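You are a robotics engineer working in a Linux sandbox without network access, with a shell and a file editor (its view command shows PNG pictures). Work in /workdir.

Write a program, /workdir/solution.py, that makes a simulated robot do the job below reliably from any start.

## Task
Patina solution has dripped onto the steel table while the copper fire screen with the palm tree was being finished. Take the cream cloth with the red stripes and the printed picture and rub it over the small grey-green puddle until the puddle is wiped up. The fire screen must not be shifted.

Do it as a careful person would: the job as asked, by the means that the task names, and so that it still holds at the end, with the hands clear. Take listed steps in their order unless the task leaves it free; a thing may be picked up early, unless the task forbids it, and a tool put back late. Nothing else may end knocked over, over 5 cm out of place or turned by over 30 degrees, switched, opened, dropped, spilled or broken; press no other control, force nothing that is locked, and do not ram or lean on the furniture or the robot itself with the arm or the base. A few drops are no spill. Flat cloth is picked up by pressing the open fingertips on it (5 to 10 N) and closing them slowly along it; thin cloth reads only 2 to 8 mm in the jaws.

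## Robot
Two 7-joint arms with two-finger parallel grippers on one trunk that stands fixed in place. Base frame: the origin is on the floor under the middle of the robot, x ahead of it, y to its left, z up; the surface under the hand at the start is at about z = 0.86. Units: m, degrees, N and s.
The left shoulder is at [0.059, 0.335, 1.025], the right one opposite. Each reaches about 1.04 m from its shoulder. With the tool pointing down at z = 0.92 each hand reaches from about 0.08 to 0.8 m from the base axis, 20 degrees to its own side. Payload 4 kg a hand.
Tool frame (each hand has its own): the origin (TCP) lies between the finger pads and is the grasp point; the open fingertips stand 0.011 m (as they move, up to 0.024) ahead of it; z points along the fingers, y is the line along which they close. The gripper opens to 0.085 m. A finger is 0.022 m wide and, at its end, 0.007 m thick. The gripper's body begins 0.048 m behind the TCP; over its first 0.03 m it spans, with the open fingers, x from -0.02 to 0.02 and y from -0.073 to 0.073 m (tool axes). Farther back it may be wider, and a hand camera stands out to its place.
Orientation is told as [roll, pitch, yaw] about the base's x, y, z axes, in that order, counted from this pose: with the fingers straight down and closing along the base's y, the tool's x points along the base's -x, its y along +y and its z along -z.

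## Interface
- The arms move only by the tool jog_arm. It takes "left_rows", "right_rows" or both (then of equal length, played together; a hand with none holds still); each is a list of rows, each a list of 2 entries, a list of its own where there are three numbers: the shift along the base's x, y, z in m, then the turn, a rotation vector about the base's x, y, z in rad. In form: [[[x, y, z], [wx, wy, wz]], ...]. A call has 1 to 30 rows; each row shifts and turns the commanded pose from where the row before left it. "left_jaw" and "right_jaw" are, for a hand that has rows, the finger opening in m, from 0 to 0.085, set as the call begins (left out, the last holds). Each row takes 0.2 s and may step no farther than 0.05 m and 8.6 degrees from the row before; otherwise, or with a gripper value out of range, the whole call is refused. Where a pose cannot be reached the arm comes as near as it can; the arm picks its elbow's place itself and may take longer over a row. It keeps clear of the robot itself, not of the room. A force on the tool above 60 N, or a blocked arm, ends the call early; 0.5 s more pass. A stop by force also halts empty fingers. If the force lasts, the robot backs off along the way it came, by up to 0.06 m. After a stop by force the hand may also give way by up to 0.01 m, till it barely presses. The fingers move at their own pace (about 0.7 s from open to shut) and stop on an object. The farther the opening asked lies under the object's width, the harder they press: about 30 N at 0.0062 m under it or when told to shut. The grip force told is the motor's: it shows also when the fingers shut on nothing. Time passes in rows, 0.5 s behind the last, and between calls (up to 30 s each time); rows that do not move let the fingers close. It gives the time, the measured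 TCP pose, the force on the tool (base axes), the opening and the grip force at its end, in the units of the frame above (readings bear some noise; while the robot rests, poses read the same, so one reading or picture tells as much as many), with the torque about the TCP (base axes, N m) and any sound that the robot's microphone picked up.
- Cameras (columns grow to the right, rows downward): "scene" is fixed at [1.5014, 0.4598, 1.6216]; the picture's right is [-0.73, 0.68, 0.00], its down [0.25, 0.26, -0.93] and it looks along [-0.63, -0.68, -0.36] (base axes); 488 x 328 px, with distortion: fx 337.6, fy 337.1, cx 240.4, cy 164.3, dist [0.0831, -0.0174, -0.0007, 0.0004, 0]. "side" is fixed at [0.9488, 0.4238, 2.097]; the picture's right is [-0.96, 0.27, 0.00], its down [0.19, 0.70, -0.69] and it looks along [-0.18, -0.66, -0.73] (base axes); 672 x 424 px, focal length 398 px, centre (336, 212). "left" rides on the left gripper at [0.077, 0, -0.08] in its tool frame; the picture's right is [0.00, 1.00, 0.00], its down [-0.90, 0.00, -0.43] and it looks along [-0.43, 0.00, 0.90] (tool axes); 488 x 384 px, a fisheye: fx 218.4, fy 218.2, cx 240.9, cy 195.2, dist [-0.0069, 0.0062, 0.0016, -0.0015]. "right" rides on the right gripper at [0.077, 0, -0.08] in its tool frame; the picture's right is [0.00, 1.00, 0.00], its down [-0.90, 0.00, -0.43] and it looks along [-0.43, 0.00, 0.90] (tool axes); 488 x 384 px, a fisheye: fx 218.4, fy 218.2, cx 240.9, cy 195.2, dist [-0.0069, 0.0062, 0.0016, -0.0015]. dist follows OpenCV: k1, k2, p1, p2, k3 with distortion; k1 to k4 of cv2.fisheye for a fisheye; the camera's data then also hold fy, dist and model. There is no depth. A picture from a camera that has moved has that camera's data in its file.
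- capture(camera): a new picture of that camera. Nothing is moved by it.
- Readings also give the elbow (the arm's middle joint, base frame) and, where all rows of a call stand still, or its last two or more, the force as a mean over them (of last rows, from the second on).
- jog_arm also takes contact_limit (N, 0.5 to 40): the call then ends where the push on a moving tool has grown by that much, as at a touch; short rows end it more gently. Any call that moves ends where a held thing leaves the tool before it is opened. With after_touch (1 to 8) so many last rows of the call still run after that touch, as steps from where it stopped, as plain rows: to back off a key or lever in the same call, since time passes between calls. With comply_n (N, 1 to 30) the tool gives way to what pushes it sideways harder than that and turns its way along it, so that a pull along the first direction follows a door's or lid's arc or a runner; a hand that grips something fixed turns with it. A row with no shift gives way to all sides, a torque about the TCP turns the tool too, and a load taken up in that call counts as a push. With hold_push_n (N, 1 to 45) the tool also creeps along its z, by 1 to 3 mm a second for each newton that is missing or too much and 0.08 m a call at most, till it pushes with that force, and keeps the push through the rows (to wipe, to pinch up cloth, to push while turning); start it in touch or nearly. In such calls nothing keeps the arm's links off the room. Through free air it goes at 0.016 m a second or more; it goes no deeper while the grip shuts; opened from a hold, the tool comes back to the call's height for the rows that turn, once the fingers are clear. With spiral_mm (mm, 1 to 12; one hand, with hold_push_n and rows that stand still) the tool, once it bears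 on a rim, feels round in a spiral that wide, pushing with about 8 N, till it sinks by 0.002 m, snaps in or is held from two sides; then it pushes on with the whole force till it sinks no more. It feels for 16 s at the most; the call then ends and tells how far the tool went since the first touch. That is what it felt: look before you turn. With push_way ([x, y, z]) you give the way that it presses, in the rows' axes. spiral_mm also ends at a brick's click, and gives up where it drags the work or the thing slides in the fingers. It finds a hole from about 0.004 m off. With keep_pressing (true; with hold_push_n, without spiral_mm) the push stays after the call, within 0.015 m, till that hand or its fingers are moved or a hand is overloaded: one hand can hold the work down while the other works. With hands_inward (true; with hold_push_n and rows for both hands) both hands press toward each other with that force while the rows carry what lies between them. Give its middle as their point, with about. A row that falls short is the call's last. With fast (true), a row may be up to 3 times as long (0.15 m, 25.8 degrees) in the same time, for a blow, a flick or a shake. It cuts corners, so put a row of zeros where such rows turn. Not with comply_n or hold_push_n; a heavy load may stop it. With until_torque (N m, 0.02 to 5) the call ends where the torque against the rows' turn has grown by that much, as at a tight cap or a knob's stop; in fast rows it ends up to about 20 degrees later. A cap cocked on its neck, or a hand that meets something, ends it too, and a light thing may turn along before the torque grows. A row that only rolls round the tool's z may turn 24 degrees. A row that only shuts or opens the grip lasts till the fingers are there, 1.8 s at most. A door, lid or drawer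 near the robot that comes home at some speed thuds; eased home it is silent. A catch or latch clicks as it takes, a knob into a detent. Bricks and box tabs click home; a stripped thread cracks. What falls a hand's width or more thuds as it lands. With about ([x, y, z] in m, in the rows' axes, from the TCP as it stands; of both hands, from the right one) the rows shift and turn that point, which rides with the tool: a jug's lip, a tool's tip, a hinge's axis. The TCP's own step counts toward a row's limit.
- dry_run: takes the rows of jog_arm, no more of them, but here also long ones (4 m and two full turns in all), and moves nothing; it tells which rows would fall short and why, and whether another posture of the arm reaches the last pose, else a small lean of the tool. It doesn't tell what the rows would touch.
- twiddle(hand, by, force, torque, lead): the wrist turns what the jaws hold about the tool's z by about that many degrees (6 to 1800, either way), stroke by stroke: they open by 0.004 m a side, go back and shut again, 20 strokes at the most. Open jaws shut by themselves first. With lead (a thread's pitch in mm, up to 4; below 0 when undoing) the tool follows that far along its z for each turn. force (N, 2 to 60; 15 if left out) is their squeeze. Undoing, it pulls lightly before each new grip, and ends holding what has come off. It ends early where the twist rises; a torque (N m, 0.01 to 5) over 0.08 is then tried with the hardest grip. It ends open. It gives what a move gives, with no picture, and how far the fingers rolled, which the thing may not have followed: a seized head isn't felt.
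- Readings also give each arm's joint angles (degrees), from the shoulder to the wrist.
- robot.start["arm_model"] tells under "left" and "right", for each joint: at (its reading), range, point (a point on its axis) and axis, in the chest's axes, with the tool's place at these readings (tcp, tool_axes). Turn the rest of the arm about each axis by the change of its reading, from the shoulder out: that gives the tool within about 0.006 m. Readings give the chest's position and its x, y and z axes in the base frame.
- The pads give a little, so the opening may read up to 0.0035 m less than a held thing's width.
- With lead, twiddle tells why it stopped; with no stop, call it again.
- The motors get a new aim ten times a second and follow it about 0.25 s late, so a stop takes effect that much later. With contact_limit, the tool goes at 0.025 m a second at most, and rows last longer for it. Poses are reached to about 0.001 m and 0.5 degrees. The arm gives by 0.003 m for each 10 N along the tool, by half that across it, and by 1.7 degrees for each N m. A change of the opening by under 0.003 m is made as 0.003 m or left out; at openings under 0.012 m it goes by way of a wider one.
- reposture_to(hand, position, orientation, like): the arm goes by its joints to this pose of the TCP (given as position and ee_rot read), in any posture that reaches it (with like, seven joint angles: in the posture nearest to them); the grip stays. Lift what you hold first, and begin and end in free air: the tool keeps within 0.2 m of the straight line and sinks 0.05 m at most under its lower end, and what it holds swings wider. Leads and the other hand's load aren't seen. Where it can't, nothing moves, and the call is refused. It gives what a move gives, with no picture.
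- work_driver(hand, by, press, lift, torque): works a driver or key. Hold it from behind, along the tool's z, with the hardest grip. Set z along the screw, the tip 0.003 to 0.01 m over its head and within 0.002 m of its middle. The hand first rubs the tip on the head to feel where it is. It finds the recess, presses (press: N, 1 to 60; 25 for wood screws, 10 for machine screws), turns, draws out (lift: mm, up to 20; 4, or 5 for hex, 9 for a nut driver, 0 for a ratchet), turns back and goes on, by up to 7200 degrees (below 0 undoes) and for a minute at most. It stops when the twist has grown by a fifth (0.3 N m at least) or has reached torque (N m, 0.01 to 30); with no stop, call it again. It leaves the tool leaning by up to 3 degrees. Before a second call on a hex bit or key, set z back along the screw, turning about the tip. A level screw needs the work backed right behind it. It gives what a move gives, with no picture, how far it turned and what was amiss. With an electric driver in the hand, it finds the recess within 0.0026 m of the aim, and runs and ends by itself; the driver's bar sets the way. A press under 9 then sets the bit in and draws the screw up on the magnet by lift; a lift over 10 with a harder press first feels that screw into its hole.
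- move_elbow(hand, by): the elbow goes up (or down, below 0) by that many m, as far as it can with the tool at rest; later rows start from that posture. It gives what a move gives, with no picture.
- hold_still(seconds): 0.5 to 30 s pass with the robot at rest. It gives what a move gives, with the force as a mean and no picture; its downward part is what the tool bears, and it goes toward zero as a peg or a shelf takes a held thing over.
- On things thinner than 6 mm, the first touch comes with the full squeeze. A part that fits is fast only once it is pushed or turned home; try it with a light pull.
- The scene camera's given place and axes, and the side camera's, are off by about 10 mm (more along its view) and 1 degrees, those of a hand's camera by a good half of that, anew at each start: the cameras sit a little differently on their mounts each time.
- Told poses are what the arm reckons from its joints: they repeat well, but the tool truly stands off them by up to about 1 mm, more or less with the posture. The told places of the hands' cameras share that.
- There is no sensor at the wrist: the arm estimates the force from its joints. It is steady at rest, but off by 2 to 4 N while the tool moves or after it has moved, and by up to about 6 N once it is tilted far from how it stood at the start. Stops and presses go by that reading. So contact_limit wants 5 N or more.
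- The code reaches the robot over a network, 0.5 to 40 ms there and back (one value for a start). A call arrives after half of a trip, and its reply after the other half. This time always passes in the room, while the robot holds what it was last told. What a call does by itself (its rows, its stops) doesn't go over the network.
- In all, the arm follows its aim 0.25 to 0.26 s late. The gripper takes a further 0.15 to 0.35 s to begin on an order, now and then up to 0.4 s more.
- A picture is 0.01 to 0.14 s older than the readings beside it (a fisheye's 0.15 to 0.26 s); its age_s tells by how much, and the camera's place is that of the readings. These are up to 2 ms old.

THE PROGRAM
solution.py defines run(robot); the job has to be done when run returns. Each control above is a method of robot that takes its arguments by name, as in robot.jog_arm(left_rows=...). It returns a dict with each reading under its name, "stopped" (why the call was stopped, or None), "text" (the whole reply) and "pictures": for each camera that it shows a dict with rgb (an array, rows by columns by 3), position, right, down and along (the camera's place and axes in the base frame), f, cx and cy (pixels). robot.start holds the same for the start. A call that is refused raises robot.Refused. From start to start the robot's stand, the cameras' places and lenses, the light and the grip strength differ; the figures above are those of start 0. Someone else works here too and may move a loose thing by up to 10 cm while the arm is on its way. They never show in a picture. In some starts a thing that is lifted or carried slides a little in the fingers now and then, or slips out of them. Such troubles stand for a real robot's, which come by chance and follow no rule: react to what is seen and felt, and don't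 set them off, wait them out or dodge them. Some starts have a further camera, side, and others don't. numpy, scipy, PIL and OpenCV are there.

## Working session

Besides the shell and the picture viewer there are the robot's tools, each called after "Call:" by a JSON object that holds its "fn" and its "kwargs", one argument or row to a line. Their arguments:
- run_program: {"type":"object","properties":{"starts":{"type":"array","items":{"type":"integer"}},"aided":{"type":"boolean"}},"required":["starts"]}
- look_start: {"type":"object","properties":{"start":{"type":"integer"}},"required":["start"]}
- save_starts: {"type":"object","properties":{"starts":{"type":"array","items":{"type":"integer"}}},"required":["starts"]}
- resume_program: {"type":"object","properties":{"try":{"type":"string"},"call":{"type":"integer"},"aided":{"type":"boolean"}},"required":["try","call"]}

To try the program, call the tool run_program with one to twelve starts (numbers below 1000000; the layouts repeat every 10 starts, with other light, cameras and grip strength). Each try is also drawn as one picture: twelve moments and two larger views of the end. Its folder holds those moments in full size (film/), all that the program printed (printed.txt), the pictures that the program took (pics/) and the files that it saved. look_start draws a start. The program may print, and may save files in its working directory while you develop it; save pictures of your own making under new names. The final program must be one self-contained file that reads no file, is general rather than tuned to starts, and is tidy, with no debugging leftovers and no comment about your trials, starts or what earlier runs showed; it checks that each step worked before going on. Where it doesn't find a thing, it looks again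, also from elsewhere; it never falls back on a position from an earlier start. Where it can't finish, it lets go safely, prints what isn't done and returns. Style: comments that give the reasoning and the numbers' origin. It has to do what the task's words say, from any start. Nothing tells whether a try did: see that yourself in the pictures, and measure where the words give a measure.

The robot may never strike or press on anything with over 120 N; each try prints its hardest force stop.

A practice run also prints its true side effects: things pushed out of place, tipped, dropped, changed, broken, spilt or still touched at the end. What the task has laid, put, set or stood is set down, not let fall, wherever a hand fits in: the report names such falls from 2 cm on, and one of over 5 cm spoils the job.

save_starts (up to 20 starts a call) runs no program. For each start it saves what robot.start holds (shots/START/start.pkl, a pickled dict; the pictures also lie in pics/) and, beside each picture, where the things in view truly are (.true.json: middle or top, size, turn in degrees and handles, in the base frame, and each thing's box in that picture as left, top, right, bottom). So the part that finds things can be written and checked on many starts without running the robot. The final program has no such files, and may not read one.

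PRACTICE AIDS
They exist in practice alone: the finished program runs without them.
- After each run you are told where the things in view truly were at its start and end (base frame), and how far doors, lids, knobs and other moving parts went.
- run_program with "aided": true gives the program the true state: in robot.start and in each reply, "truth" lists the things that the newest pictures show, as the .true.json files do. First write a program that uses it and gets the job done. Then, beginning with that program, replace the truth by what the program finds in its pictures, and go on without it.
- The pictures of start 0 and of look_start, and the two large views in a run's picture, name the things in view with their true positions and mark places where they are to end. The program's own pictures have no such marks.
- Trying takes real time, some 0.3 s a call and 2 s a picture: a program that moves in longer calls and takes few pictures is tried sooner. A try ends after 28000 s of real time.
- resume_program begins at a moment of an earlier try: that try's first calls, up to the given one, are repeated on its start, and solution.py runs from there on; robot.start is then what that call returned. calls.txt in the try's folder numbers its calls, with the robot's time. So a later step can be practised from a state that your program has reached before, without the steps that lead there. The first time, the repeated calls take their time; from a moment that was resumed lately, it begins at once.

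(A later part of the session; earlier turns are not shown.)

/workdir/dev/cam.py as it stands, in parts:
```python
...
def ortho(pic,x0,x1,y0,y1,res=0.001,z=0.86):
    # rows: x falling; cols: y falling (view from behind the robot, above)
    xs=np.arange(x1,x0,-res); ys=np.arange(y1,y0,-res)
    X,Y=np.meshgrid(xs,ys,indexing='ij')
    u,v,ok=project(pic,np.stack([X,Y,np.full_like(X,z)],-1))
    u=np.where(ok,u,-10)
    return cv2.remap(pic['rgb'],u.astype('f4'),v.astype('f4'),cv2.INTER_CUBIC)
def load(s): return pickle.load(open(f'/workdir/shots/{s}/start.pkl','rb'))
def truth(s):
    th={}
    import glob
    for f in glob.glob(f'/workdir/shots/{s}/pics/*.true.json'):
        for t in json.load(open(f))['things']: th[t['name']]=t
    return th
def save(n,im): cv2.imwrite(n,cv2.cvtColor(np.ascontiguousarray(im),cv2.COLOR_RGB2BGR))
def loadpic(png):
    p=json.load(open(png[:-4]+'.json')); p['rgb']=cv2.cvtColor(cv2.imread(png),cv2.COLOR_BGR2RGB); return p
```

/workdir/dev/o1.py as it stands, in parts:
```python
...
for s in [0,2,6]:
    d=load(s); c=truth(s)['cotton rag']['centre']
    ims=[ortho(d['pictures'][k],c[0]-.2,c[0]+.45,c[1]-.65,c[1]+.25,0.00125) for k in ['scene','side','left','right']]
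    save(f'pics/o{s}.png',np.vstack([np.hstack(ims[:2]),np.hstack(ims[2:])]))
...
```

View /workdir/pics/o0.png

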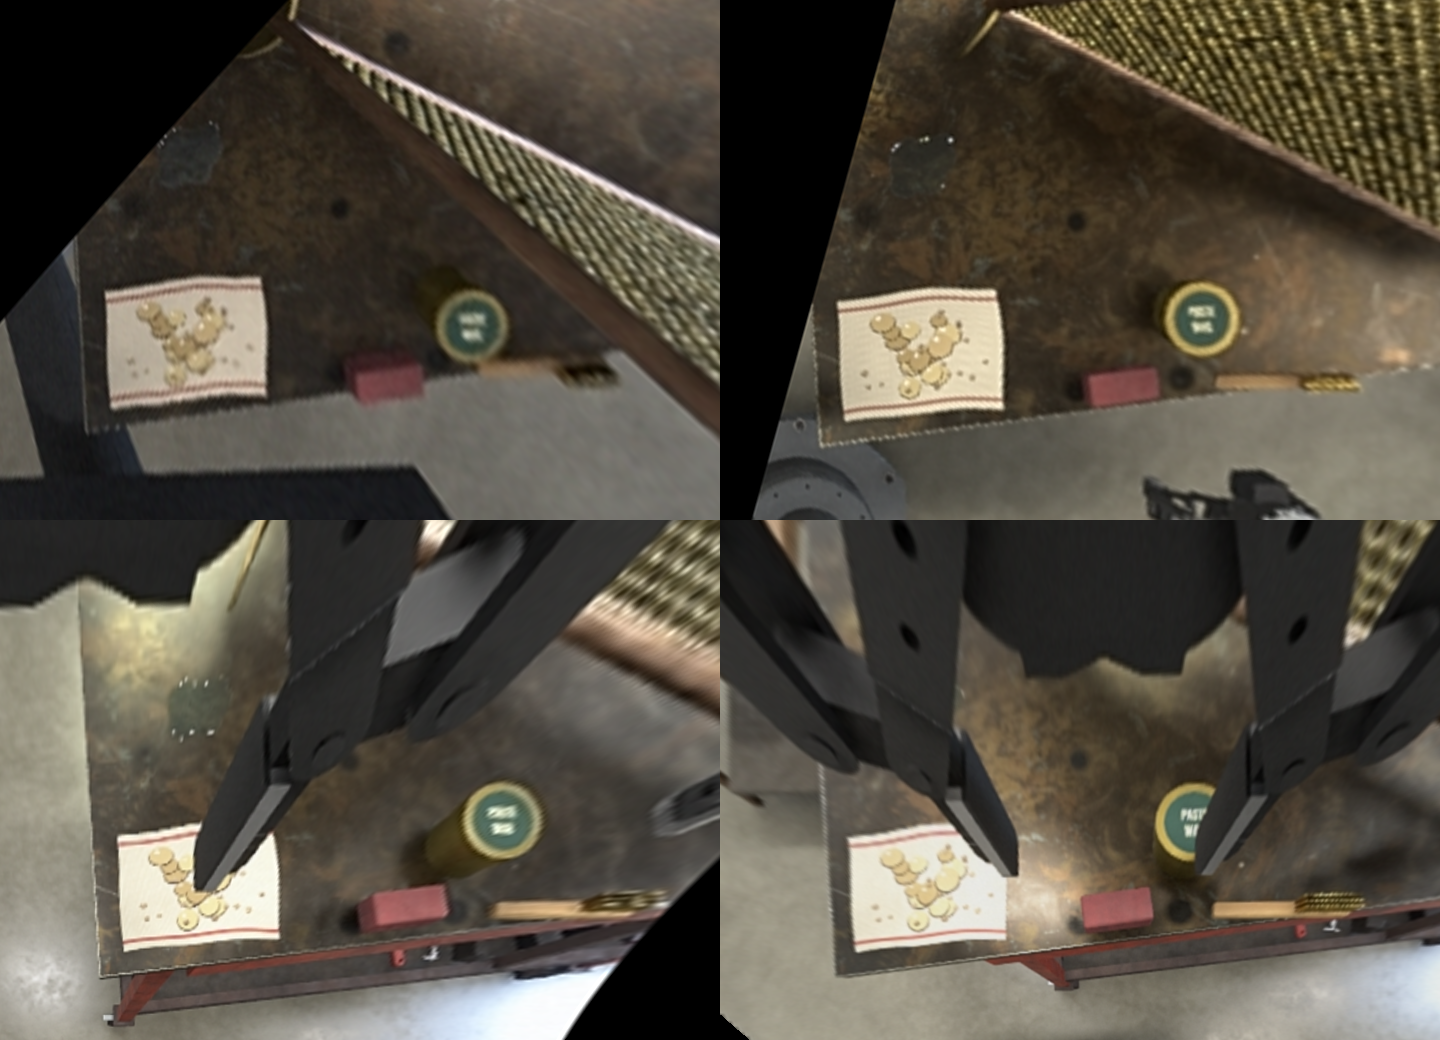

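View /workdir/pics/o2.png

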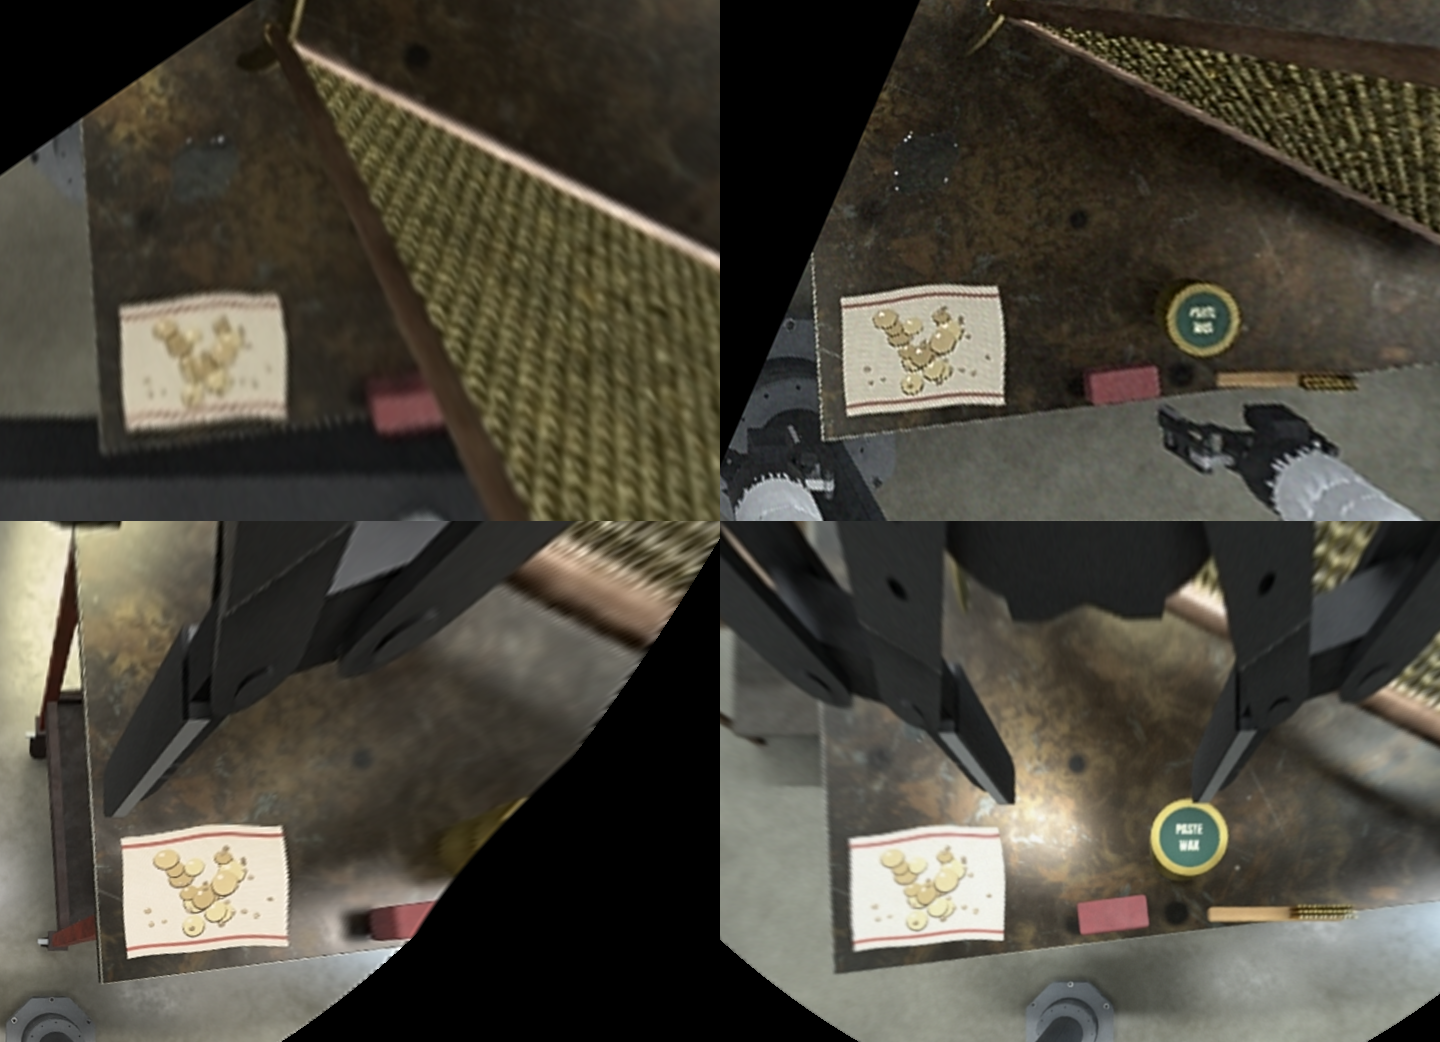

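View /workdir/pics/r2.png

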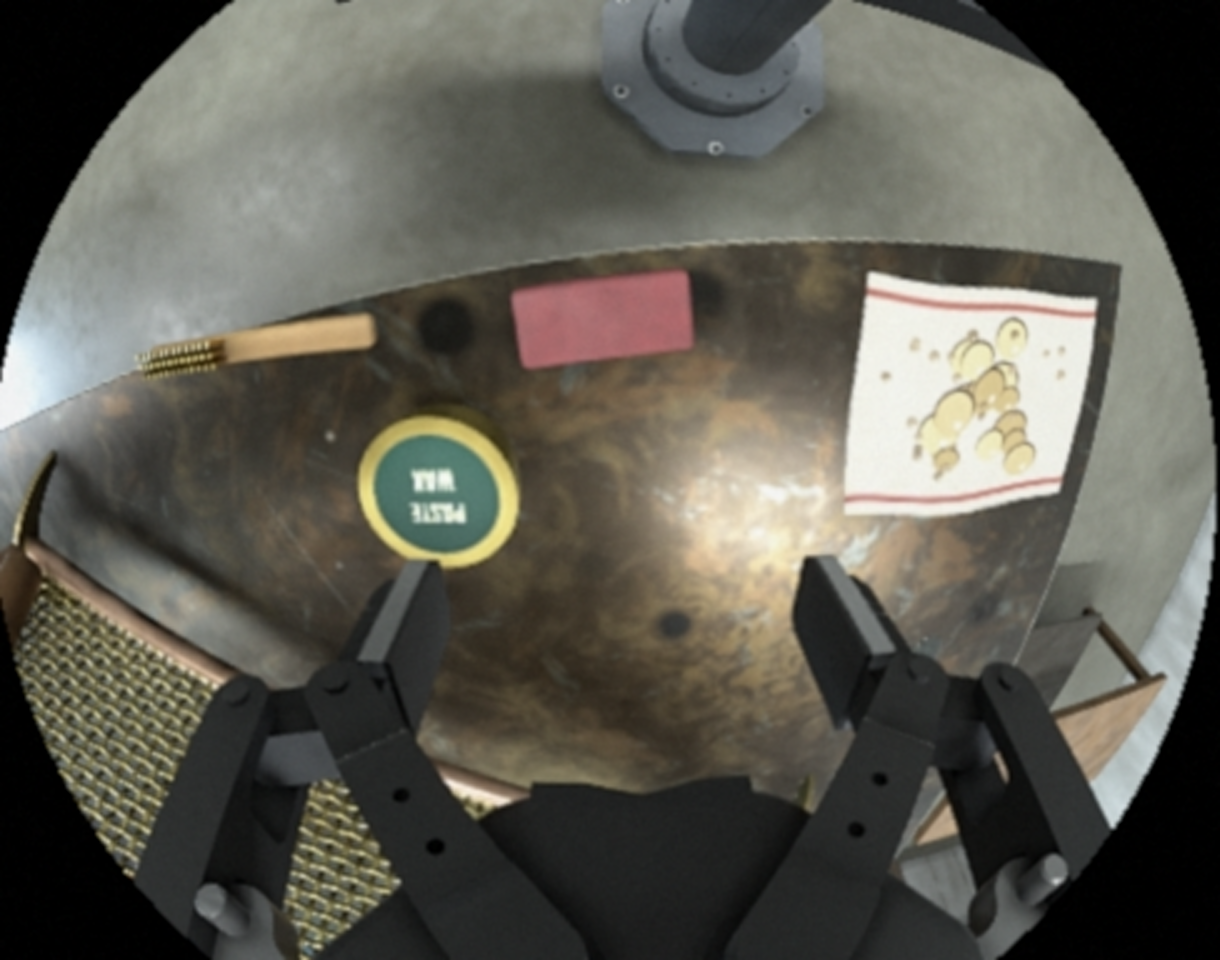

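```bash
cd /workdir; cat > dev/o2.py <<'E'
import sys; sys.path.insert(0,'dev')
from cam import *
for name,ss in [('a',range(10)),('b',range(10,20))]:
  cols=[]
  for s in ss:
    d=load(s); c=truth(s)['cotton rag']['centre']
    ims=[ortho(d['pictures'][k],c[0]+.1,c[0]+.3995,c[1]-.15,c[1]+.1495,0.002) for k in ['scene','side','left','right']]
    im=np.vstack(ims); im=(255*(im/255.)**0.75).astype('u1'); cv2.putText(im,str(s),(2,14),0,.5,(255,255,0))
    cols.append(im)
  save(f'pics/p{name}.png',np.hstack(cols))
E
python3 dev/o2.py
```

```text
(no output)
```

View /workdir/pics/pa.png

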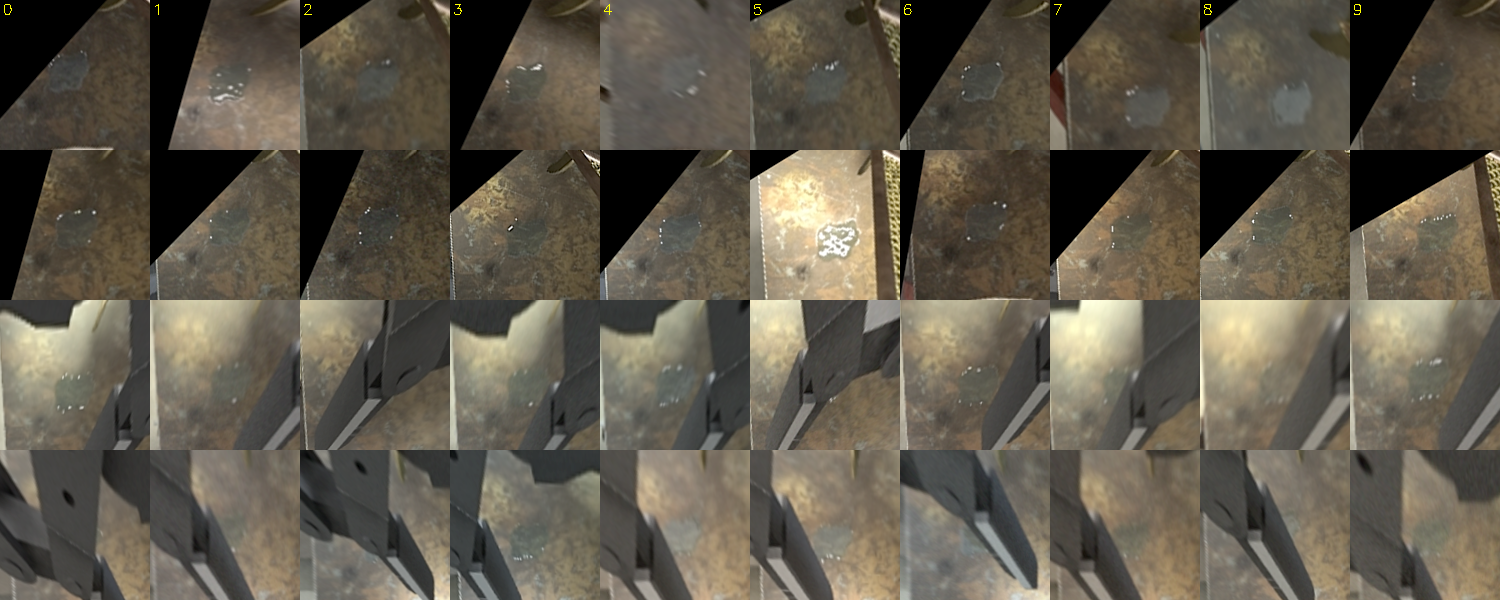

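View /workdir/pics/pb.png

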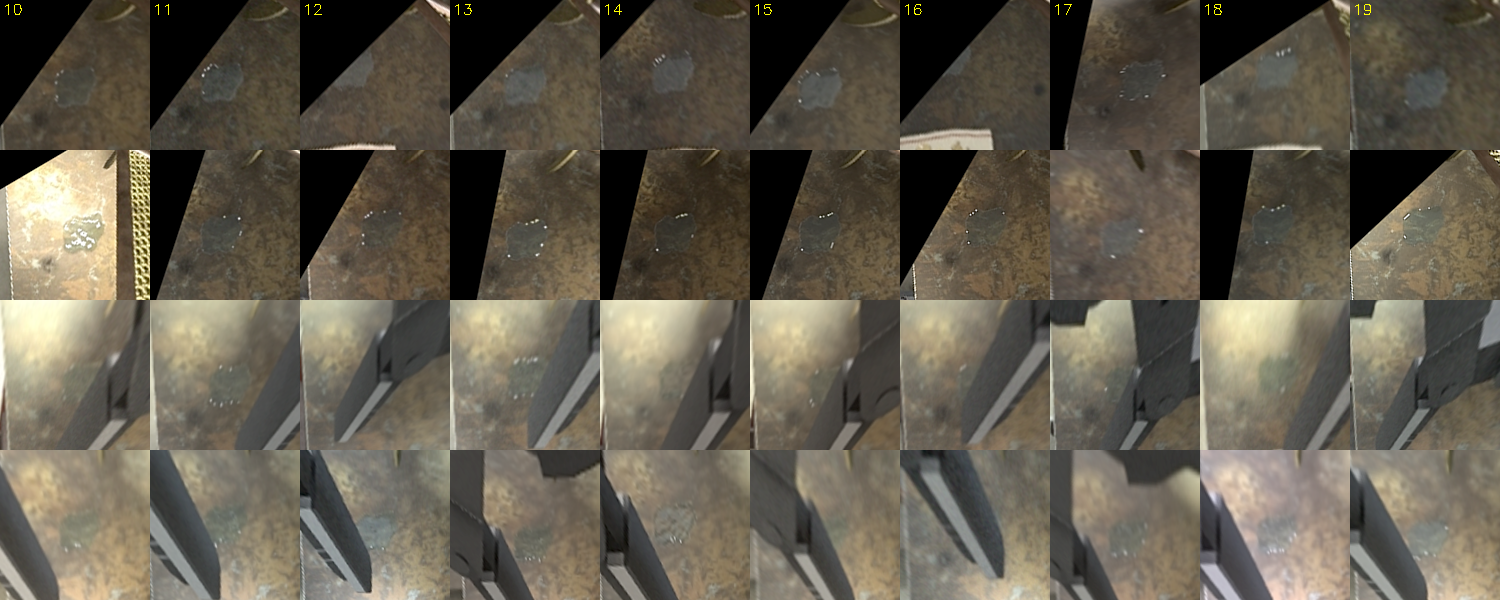

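```bash
cd /workdir; cat > dev/lib.py <<'E'
import numpy as np, cv2, pickle
from scipy.spatial.transform import Rotation as Rot
R0=np.diag([-1.,1.,-1.])
def rot_of(rpy): return Rot.from_euler('xyz',rpy,degrees=True).as_matrix()@R0
def rpy_of(R): return Rot.from_matrix(R@R0).as_euler('xyz',degrees=True)
def tool(heading,tilt,spin=0):
    return Rot.from_euler('ZYZ',[heading,-tilt,spin],degrees=True).as_matrix()@R0
class Arm:
    def __init__(s,robot,side): s.r=robot; s.side=side; s.last=robot.start
    @property
    def p(s): return np.array(s.last[s.side+'_position'])
    @property
    def R(s): return rot_of(s.last[s.side+'_ee_rot'])
    def rows(s,p,R,step=0.04,turn=7,p0=None,Rs=None):
        p0=s.p if p0 is None else p0; Rs=s.R if Rs is None else Rs
        d=np.array(p)-p0; w=Rot.from_matrix(R@Rs.T).as_rotvec()
        n=int(max(1,np.ceil(np.linalg.norm(d)/step),np.ceil(np.degrees(np.linalg.norm(w))/turn)))
        return [[(d/n).tolist(),(w/n).tolist()]]*n
    def jog(s,rows,jaw=None,**k):
        for i in range(0,len(rows),30):
            a={s.side+'_rows':rows[i:i+30]}
            if jaw is not None: a[s.side+'_jaw']=jaw
            s.last=s.r.jog_arm(**a,**k)
            s.show()
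            if s.last['stopped']: break
        return s.last
    def show(s):
        l=s.last; h=s.side
        print('t',l['time'],'p',l[h+'_position'],'rot',l[h+'_ee_rot'],'F',l[h+'_wrist_force'],'w',l[h+'_width'],'g',l[h+'_finger_force'],'q',l[h+'_joint angles'],'el',l[h+'_elbow'],'stop',l['stopped'],list(l.get('pictures',{})))
    def go(s,p,R=None,jaw=None,step=0.04,turn=7,**k):
        return s.jog(s.rows(p,s.R if R is None else R,step,turn),jaw,**k)
def thing(r,n):
    return [t for t in r['truth'] if t['name']==n][0]
E
cat > dev/e1.py <<'E'
def run(robot):
    L=Arm(robot,'left')
    c=np.array(thing(robot.start,'cotton rag')['centre']); pud=c+[0.235,0,0]
    print(c)
    L.go([c[0]-0.02,c[1]+0.03,1.06],tool(-20,10)); print(L.last['text'])
    robot.capture(camera='left')
    for (dx,dy,z,t) in [(-0.15,0.06,1.06,30),(-0.07,0.03,1.06,35),(-0.05,0.02,1.0,35),(-0.02,0.06,1.04,40),(-0.02,-0.04,1.04,45)]:
        L.go([pud[0]+dx,pud[1]+dy,z],tool(-22,t))
        r=robot.capture(camera='left')
    print(r['text'])
    L.go([c[0]-0.02,c[1]+0.03,1.06],tool(-20,0))
    for sp in (90,-90):
        print(sp,robot.dry_run(left_rows=[[[0,0,0],[0,0,np.radians(sp)]]]*2)['text'])
E
cat dev/lib.py dev/e1.py > solution.py
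```

```text
(no output)
```

Call:
{"fn": "run_program", "kwargs": {
  "starts": [0],
  "aided": true
}}

```text
start 0: the program ran to its end; ended at 9 s after 15 calls; force stops 0; side effects: none; picture: runs/002_start0/film.png
truly, at the start (base frame, m): cotton rag middle [0.593, 0.012, 0.861], its own corners [[0.508, 0.108, 0.861], [0.522, -0.089, 0.862], [0.671, -0.081, 0.861], [0.657, 0.116, 0.861]], 100% lying open; copper fire screen middle [0.861, -0.419, 1.233], turned -118.0 degrees; abrasive rubber block middle [0.553, -0.232, 0.871], turned -83.0 degrees; wax tin lid middle [0.64, -0.32, 0.888], turned -90.0 degrees; paste wax tin middle [0.64, -0.32, 0.875], turned -90.0 degrees; brass wire brush middle [0.555, -0.439, 0.873], turned -90.0 degrees
truly, at the end (base frame, m): cotton rag middle [0.593, 0.012, 0.861], its own corners [[0.508, 0.108, 0.861], [0.522, -0.089, 0.862], [0.671, -0.081, 0.861], [0.657, 0.116, 0.861]], 100% lying open; copper fire screen middle [0.861, -0.419, 1.233], turned -118.0 degrees; abrasive rubber block middle [0.553, -0.232, 0.871], turned -83.0 degrees; wax tin lid middle [0.64, -0.32, 0.888], turned -90.0 degrees; paste wax tin middle [0.64, -0.32, 0.875], turned -90.0 degrees; brass wire brush middle [0.555, -0.439, 0.873], turned -90.0 degrees
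[0.593 0.012 0.861]
t 1.7 p [0.5724, 0.0415, 1.0587] rot [0.1, -9.8, -20.1] F [0.4, 1.9, -0.3] w 0.0853 g 0.0 q [8.9, 38.7, -46.6, 60.2, 31.7, 82.3, 151.8] el [0.3169, 0.2971, 1.3561] stop None []
time: 1.7
left_position: [0.5724, 0.0415, 1.0587]
left_ee_rot: [0.1, -9.8, -20.1]
left_wrist_force: [0.4, 1.9, -0.3]
left_ft_torque: [-0.26, 0.11, -0.04]
left_width: 0.0853
left_finger_force: 0.0
left_joint angles: [8.9, 38.7, -46.6, 60.2, 31.7, 82.3, 151.8]
left_elbow: [0.3169, 0.2971, 1.3561]
right_position: [0.4961, -0.2204, 1.0409]
right_ee_rot: [0.0, 0.1, 0.2]
right_wrist_force: [0.5, 0.2, -0.9]
right_ft_torque: [-0.07, -0.03, 0.07]
right_width: 0.0853
right_finger_force: 0.1
right_joint angles: [-16.0, 26.7, -47.2, 81.7, 19.5, 80.1, 148.6]
right_elbow: [0.236, -0.3882, 1.403]
left joints allow a turn about the tool's z of: [30.0, -360.0]
chest position: [-0.0001, -0.0002, 1.0249]
chest axes: [[1.0, -0.0001, 0.0], [0.0001, 1.0, 0.0], [0.0, 0.0, 1.0]]
t 2.9 p [0.678, 0.0731, 1.0612] rot [-0.2, -30.0, -22.0] F [0.4, 2.3, -1.0] w 0.0853 g 0.1 q [-1.9, 36.6, -46.9, 70.9, 37.9, 55.0, 155.6] el [0.3069, 0.3461, 1.3649] stop None []
t 4.1 p [0.7588, 0.0414, 1.0604] rot [-0.1, -35.1, -21.9] F [0.4, 1.5, -0.4] w 0.0853 g 0.0 q [4.5, 45.4, -43.8, 56.4, 42.0, 54.6, 158.0] el [0.3561, 0.314, 1.3231] stop None []
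t 5.2 p [0.7775, 0.0317, 0.9998] rot [0.0, -35.2, -22.0] F [-0.3, 0.3, -1.4] w 0.0853 g 0.0 q [5.9, 50.0, -41.0, 58.4, 44.6, 48.2, 155.4] el [0.3791, 0.3042, 1.2979] stop None []
t 6.2 p [0.8077, 0.0717, 1.039] rot [-0.1, -39.8, -21.9] F [-0.9, 1.7, -0.1] w 0.0853 g 0.1 q [0.5, 48.8, -43.4, 57.0, 43.7, 45.9, 160.5] el [0.3739, 0.334, 1.3051] stop None []
t 7.4 p [0.8086, -0.0269, 1.0409] rot [0.5, -44.8, -22.0] F [-0.8, 3.2, -1.1] w 0.0853 g 0.1 q [12.8, 50.6, -36.7, 53.4, 49.1, 42.2, 149.5] el [0.3759, 0.2649, 1.295] stop None []
taken
t 9.4 p [0.5727, 0.0419, 1.0598] rot [-0.1, -0.6, -20.2] F [0.3, 3.5, 1.6] w 0.0853 g 0.0 q [14.6, 45.3, -42.9, 44.6, 29.4, 97.1, 156.7] el [0.348, 0.262, 1.324] stop None []
90 every row is in reach
-90 left hand would fall short: row 1, 2 (row 1: joint 6, 7 at its end (1 is at the shoulder); short by 0.002 m and 55.0 degrees; another posture of the arm reaches the last pose)
```

```bash
cd /workdir; ls -R runs/002_start0; cat runs/002_start0/calls.txt | cut -c1-200; cat > dev/v.py <<'E'
import sys,glob; sys.path.insert(0,'dev')
from cam import *
run=sys.argv[1]; cx,cy,h=map(float,sys.argv[2:5]); pat=sys.argv[5] if len(sys.argv)>5 else '*left'
fs=sorted(glob.glob(f'{run}/pics/{pat}.png'))
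raw=[];ort=[]
for f in fs:
    p=loadpic(f); r=cv2.resize(p['rgb'],(488,384)); cv2.putText(r,f.split('/')[-1],(2,14),0,.5,(255,255,0)); raw.append(r)
    o=cv2.resize(ortho(p,cx-h,cx+h,cy-h,cy+h,h/180),(360,360)); cv2.putText(o,f.split('/')[-1],(2,14),0,.5,(255,255,0)); ort.append(o)
def grid(l,n):
    while len(l)%n: l.append(np.zeros_like(l[0]))
    return np.vstack([np.hstack(l[i:i+n]) for i in range(0,len(l),n)])
save('pics/raw.png',grid(raw,3)); save('pics/ort.png',grid(ort,4))
E
python3 dev/v.py runs/002_start0 0.83 0.01 0.12
```

```text
runs/002_start0:
calls.txt
film
film.png
pics
printed.txt
solution.py

runs/002_start0/film:
00_0s.png
01_0s.png
02_0s.png
03_5s.png
04_5s.png
05_5s.png
06_5s.png
07_5s.png
08_5s.png
09_9s.png
10_9s.png
11_9s.png

runs/002_start0/pics:
000_left.json
000_left.png
000_right.json
000_right.png
000_scene.json
000_scene.png
000_side.json
000_side.png
002_left.json
002_left.png
004_left.json
004_left.png
006_left.json
006_left.png
009_left.json
009_left.png
011_left.json
011_left.png
013_left.json
013_left.png
1 1.7 s jog_arm
2 1.8 s capture
3 2.9 s jog_arm
4 3.0 s capture
5 4.1 s jog_arm
6 4.1 s capture
7 5.2 s jog_arm
8 5.3 s capture
9 6.2 s jog_arm
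10 6.2 s capture
11 7.4 s jog_arm
12 7.4 s capture
13 9.4 s jog_arm
14 9.4 s dry_run
15 9.4 s dry_run
```

View /workdir/pics/raw.png

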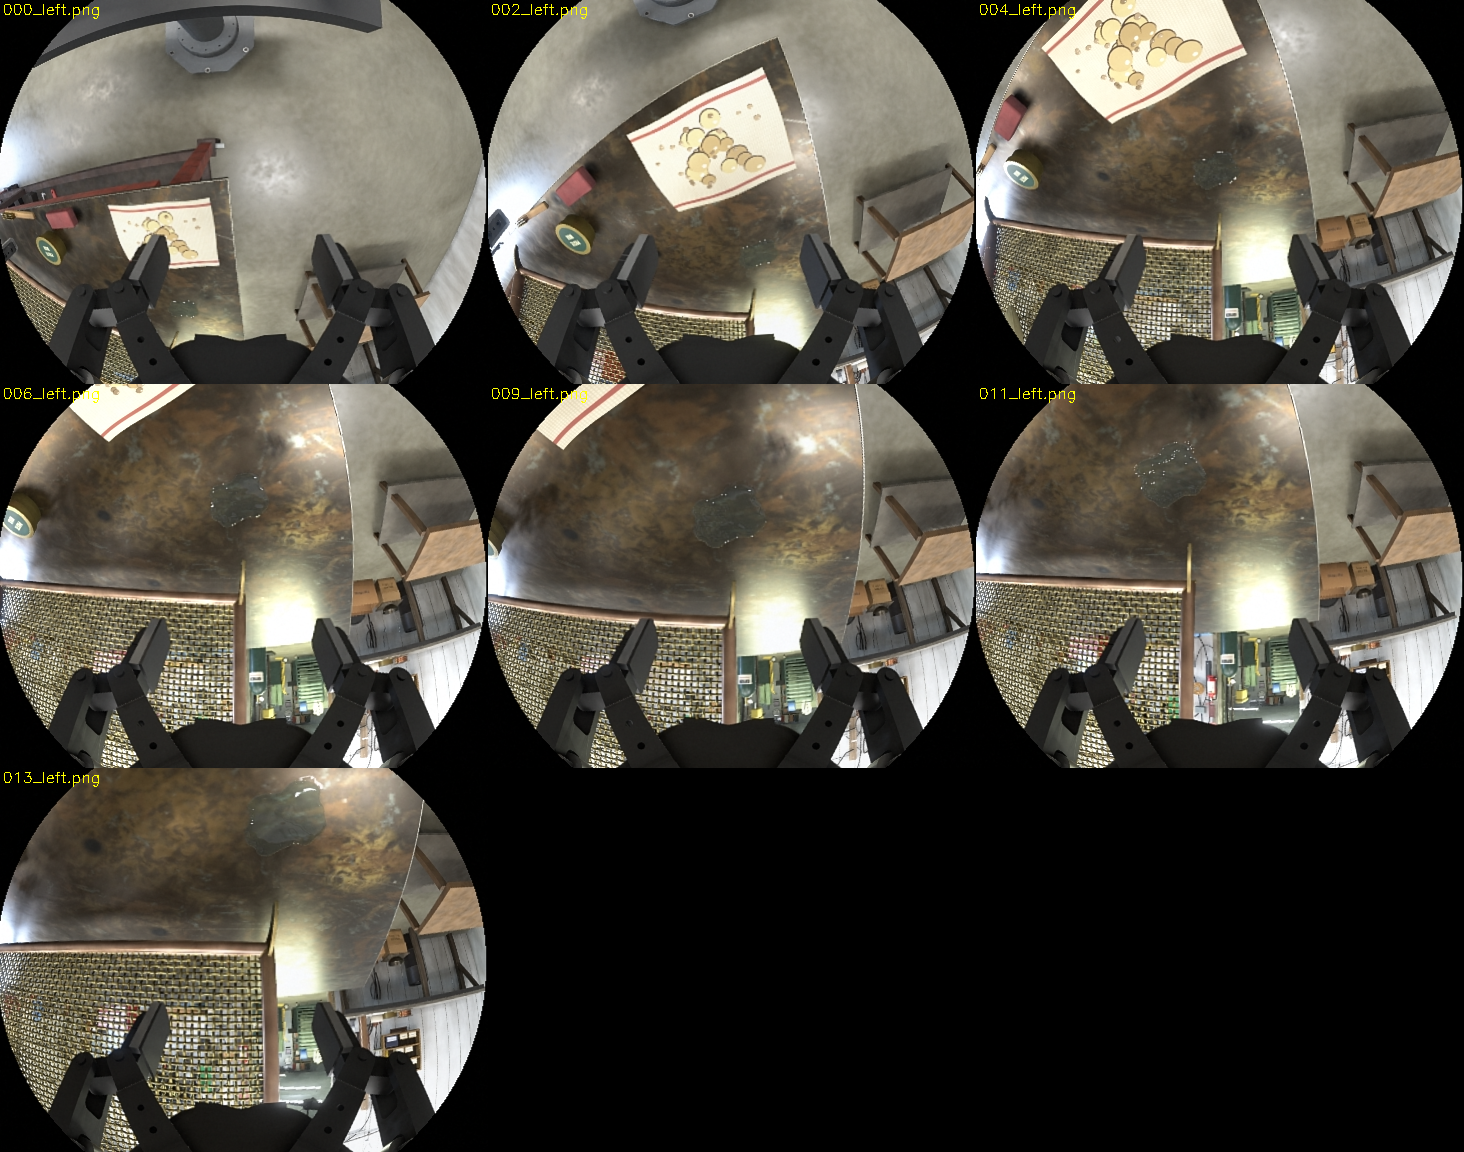

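View /workdir/pics/ort.png

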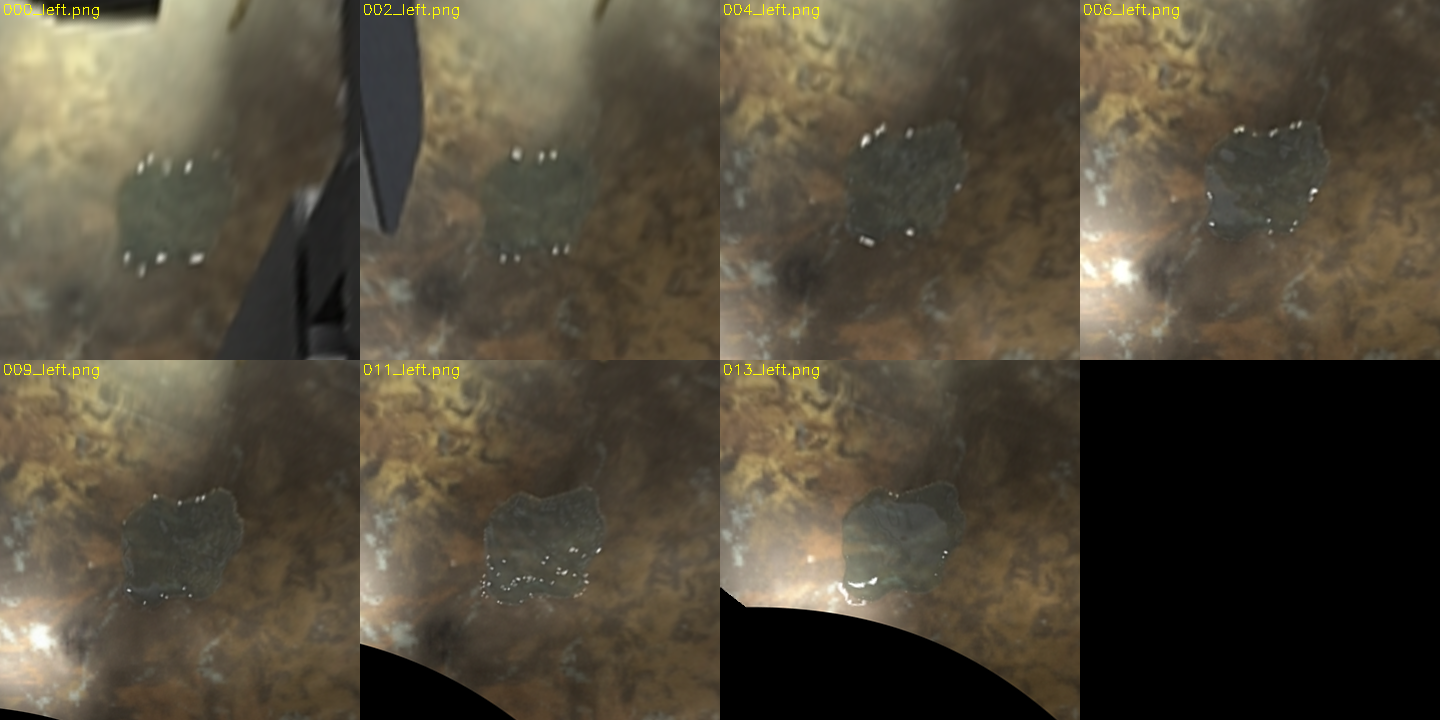

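```bash
cd /workdir; cat > dev/e2.py <<'E'
Z=[[0,0,0],[0,0,0]]
def run(robot):
    L=Arm(robot,'left'); Rr=Arm(robot,'right')
    c=np.array(thing(robot.start,'cotton rag')['centre']); pud=c+[0.237,0,0]
    Rr.go([c[0]+0.0,c[1]-0.26,1.05],tool(50,25))
    L.last=Rr.last
    L.go([c[0]-0.04,c[1]+0.05,1.06],tool(-22,0,90))
    L.go([c[0]-0.02,c[1]+0.02,1.02],tool(-22,0,180))
    robot.capture(camera='left')
    L.go([c[0],c[1],0.89],tool(-22,0,180))
    L.jog([Z]*3)
    L.go([c[0],c[1],0.86],step=0.005,contact_limit=6)
    L.jog([Z]*4,hold_push_n=7)
    for j in (0.07,0.055,0.04,0.025,0.012,0):
        L.jog([Z]*3,jaw=j,hold_push_n=7)
    robot.capture(camera='left');robot.capture(camera='right')
    L.go([c[0],c[1],1.03],step=0.02)
    robot.capture(camera='left');r=robot.capture(camera='right'); print(thing(r,'cotton rag'))
    L.go([pud[0]-0.05,pud[1]+0.02,1.03],tool(-22,38,180),step=0.025)
    robot.capture(camera='left');r=robot.capture(camera='right'); print(thing(r,'cotton rag'))
    for t in (25,30,35,40):
        print(t,robot.dry_run(left_rows=L.rows([pud[0]+0.05,pud[1]-0.04,0.88],tool(-22,t,180),1,100))['text'])
E
cat dev/lib.py dev/e2.py > solution.py
```

```text
(no output)
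```

Call:
{"fn": "run_program", "kwargs": {
  "starts": [0],
  "aided": true
}}

```text
start 0: the program ran to its end; ended at 34 s after 26 calls; force stops 0; side effects: wax rag is still touched; wax rag was laid on the spill, not wiped over it; picture: runs/003_start0/film.png
truly, at the start (base frame, m): cotton rag middle [0.593, 0.012, 0.861], its own corners [[0.508, 0.108, 0.861], [0.522, -0.089, 0.862], [0.671, -0.081, 0.861], [0.657, 0.116, 0.861]], 100% lying open; copper fire screen middle [0.861, -0.419, 1.233], turned -118.0 degrees; abrasive rubber block middle [0.553, -0.232, 0.871], turned -83.0 degrees; wax tin lid middle [0.64, -0.32, 0.888], turned -90.0 degrees; paste wax tin middle [0.64, -0.32, 0.875], turned -90.0 degrees; brass wire brush middle [0.555, -0.439, 0.873], turned -90.0 degrees
truly, at the end (base frame, m): cotton rag middle [0.798, 0.025, 0.991], its own corners [[0.746, 0.042, 0.918], [0.796, -0.022, 0.944], [0.858, 0.008, 0.969], [0.841, 0.034, 0.952]], 23% lying open; copper fire screen middle [0.861, -0.419, 1.233], turned -118.0 degrees; wax tin lid middle [0.64, -0.32, 0.888], turned -90.0 degrees; abrasive rubber block middle [0.553, -0.232, 0.871], turned -83.0 degrees; paste wax tin middle [0.64, -0.32, 0.875], turned -90.0 degrees; brass wire brush middle [0.555, -0.439, 0.873], turned -90.0 degrees
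8, -1.0, 7.2] w 0.0676 g 1.6 q [27.6, 51.0, -7.2, 58.7, 5.8, 70.5, -11.9] el [0.352, 0.184, 1.29] stop None []
t 17.9 p [0.5935, 0.011, 0.8805] rot [0.1, 0.3, 157.8] F [1.1, 3.3, 7.8] w 0.0539 g 1.4 q [27.6, 50.6, -7.2, 58.8, 5.9, 70.6, -11.9] el [0.3501, 0.184, 1.2919] stop None []
t 19.7 p [0.5935, 0.0108, 0.8829] rot [0.1, 0.4, 158.1] F [1.1, 1.2, 7.9] w 0.0381 g 1.4 q [27.7, 50.4, -7.1, 58.8, 5.8, 70.7, -12.2] el [0.3491, 0.184, 1.2939] stop None []
t 21.4 p [0.5939, 0.0105, 0.8843] rot [-0.1, 0.3, 158.0] F [-0.8, 2.7, 7.0] w 0.0245 g 0.5 q [27.8, 50.5, -7.0, 58.3, 5.8, 71.2, -12.2] el [0.349, 0.1841, 1.2931] stop None []
t 23.4 p [0.594, 0.0109, 0.8847] rot [0.0, 0.4, 158.0] F [-1.9, 1.6, 7.8] w 0.0112 g 0.5 q [27.7, 50.4, -7.1, 58.5, 5.8, 71.1, -12.1] el [0.3489, 0.1839, 1.2942] stop None []
t 29.3 p [0.5944, 0.0115, 0.8845] rot [-0.1, 0.4, 158.0] F [-2.0, 2.4, 7.2] w 0.0037 g 9.6 q [27.7, 50.4, -7.0, 58.4, 5.9, 71.1, -12.1] el [0.3489, 0.184, 1.2928] stop None []
t 31.5 p [0.5912, 0.0125, 1.0257] rot [-0.1, 0.2, 157.9] F [-0.6, 1.6, -2.1] w 0.0031 g 7.9 q [28.6, 46.6, -6.9, 39.9, 5.2, 93.5, -10.9] el [0.3311, 0.189, 1.3141] stop None []
{'name': 'cotton rag', 'centre': [0.593, 0.011, 0.982], 'corners': [[0.661, 0.013, 1.017], [0.534, 0.057, 0.967], [0.54, -0.008, 0.969], [0.663, -0.031, 0.947]], 'top_z': 1.027, 'own_corners': [[0.528, 0.026, 0.936], [0.581, 0.009, 0.92], [0.663, -0.031, 0.947], [0.612, 0.017, 0.926]], 'lies_open': 0.23}
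t 33.8 p [0.7804, 0.0315, 1.0293] rot [-0.1, 37.5, 158.0] F [1.0, 3.2, -1.5] w 0.0031 g 7.8 q [19.7, 42.6, -6.5, 58.8, 7.5, 41.4, -4.9] el [0.3292, 0.24, 1.335] stop None []
{'name': 'cotton rag', 'centre': [0.797, 0.025, 0.99], 'corners': [[0.849, -0.014, 0.98], [0.839, 0.056, 1.03], [0.757, 0.059, 0.934], [0.744, 0.004, 0.961]], 'top_z': 1.044, 'own_corners': [[0.747, 0.039, 0.917], [0.794, -0.023, 0.944], [0.855, 0.01, 0.966], [0.837, 0.034, 0.949]], 'lies_open': 0.23}
25 left hand would fall short: row 1 (row 1: joint 4 at its end (1 is at the shoulder); short by 0.048 m and 3.0 degrees; no clear posture reaches the last pose from here; it does with the tool turned by [-11.0, -28.0, 0.0] degrees about the base axes)
30 left hand would fall short: row 1 (row 1: joint 4 at its end (1 is at the shoulder); short by 0.017 m and 1.0 degrees; no clear posture reaches the last pose from here; it does with the tool turned by [-6.0, -14.0, 0.0] degrees about the base axes)
35 every row is in reach
40 every row is in reach
```

```bash
cd /workdir; head -12 runs/003_start0/printed.txt | cut -c1-200; tail -8 runs/003_start0/calls.txt
```

```text
t 2.5 p [0.5934, -0.2484, 1.0495] rot [0.1, -25.4, 50.0] F [-0.8, 0.4, 0.1] w 0.0853 g 0.2 q [-39.5, 66.7, -113.7, 84.5, 68.9, 88.6, 175.5] el [0.3471, -0.5861, 1.1961] stop None []
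t 5.1 p [0.5518, 0.0617, 1.06] rot [0.1, 0.0, 68.1] F [0.4, 0.3, -0.8] w 0.0853 g 0.1 q [16.6, 38.5, -27.8, 52.7, 16.8, 92.2, 73.5] el [0.31, 0.2619, 1.356] stop None []
t 8.4 p [0.5735, 0.0321, 1.0203] rot [0.1, 0.0, 158.0] F [0.6, 2.0, -0.6] w 0.0853 g 0.0 q [26.8, 42.0, -7.9, 49.9, 5.2, 88.4, -10.8] el [0.313, 0.2079, 1.338] stop None []
t 9.7 p [0.5933, 0.0123, 0.8894] rot [0.0, 0.0, 157.9] F [1.1, 2.8, 0.5] w 0.0853 g 0.0 q [27.5, 50.2, -7.3, 57.9, 5.8, 72.2, -11.9] el [0.349, 0.1851, 1.2939] stop None []
t 10.9 p [0.593, 0.0125, 0.8897] rot [0.1, 0.0, 157.9] F [0.9, 3.4, 1.2] w 0.0853 g 0.1 q [27.5, 50.1, -7.3, 58.1, 5.8, 72.1, -11.9] el [0.348, 0.1859, 1.2951] stop None []
t 12.7 p [0.5933, 0.0112, 0.8715] rot [-0.1, 0.2, 157.9] F [1.7, 1.7, 0.6] w 0.0853 g 0.0 q [27.8, 51.1, -7.0, 59.5, 6.0, 69.6, -12.2] el [0.352, 0.1818, 1.289] stop stopped in row 6 (left hand): the 
t 14.1 p [0.5933, 0.011, 0.8711] rot [0.0, 0.4, 157.9] F [0.9, 0.9, 6.2] w 0.0856 g 0.1 q [27.6, 51.0, -7.1, 59.9, 6.0, 69.0, -12.2] el [0.352, 0.1829, 1.29] stop None []
t 16.0 p [0.5941, 0.0109, 0.8774] rot [0.1, 0.1, 157.8] F [0.8, -1.0, 7.2] w 0.0676 g 1.6 q [27.6, 51.0, -7.2, 58.7, 5.8, 70.5, -11.9] el [0.352, 0.184, 1.29] stop None []
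t 17.9 p [0.5935, 0.011, 0.8805] rot [0.1, 0.3, 157.8] F [1.1, 3.3, 7.8] w 0.0539 g 1.4 q [27.6, 50.6, -7.2, 58.8, 5.9, 70.6, -11.9] el [0.3501, 0.184, 1.2919] stop None []
t 19.7 p [0.5935, 0.0108, 0.8829] rot [0.1, 0.4, 158.1] F [1.1, 1.2, 7.9] w 0.0381 g 1.4 q [27.7, 50.4, -7.1, 58.8, 5.8, 70.7, -12.2] el [0.3491, 0.184, 1.2939] stop None []
t 21.4 p [0.5939, 0.0105, 0.8843] rot [-0.1, 0.3, 158.0] F [-0.8, 2.7, 7.0] w 0.0245 g 0.5 q [27.8, 50.5, -7.0, 58.3, 5.8, 71.2, -12.2] el [0.349, 0.1841, 1.2931] stop None []
t 23.4 p [0.594, 0.0109, 0.8847] rot [0.0, 0.4, 158.0] F [-1.9, 1.6, 7.8] w 0.0112 g 0.5 q [27.7, 50.4, -7.1, 58.5, 5.8, 71.1, -12.1] el [0.3489, 0.1839, 1.2942] stop None []
19 31.6 s capture
20 33.8 s jog_arm
21 33.9 s capture
22 33.9 s capture
23 34.0 s dry_run
24 34.0 s dry_run
25 34.0 s dry_run
26 34.1 s dry_run
```

View /workdir/runs/003_start0/film.png

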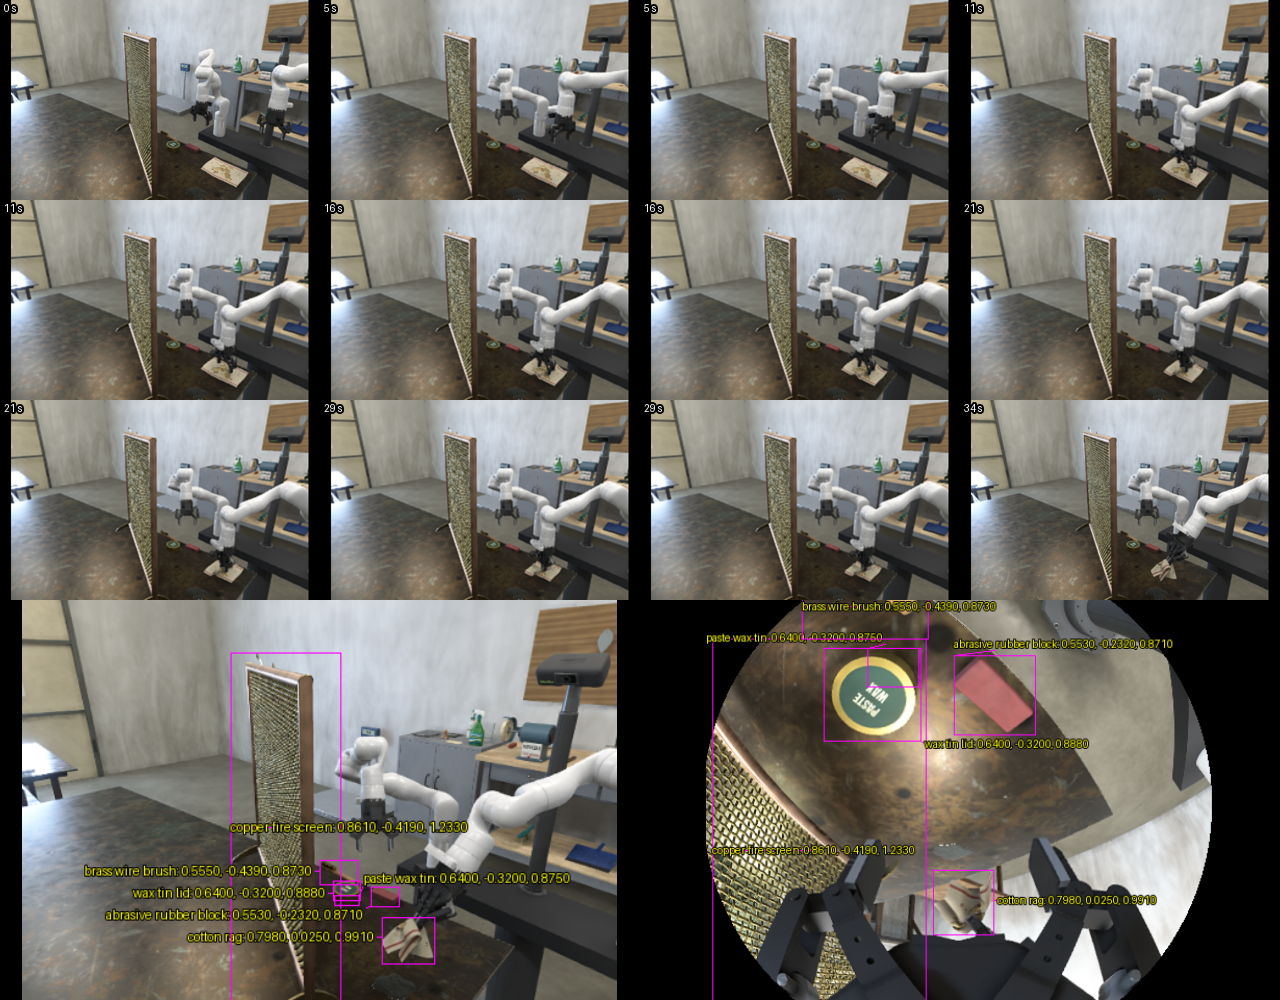

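```bash
cd /workdir; python3 dev/v.py runs/003_start0 0.83 0.01 0.12 '0[0-9][1-9]_*t'; ls runs/003_start0/pics/*.png
```

```text
runs/003_start0/pics/000_left.png
runs/003_start0/pics/000_right.png
runs/003_start0/pics/000_scene.png
runs/003_start0/pics/000_side.png
runs/003_start0/pics/005_left.png
runs/003_start0/pics/020_left.png
runs/003_start0/pics/021_right.png
runs/003_start0/pics/023_left.png
runs/003_start0/pics/024_right.png
runs/003_start0/pics/026_left.png
runs/003_start0/pics/027_right.png
```

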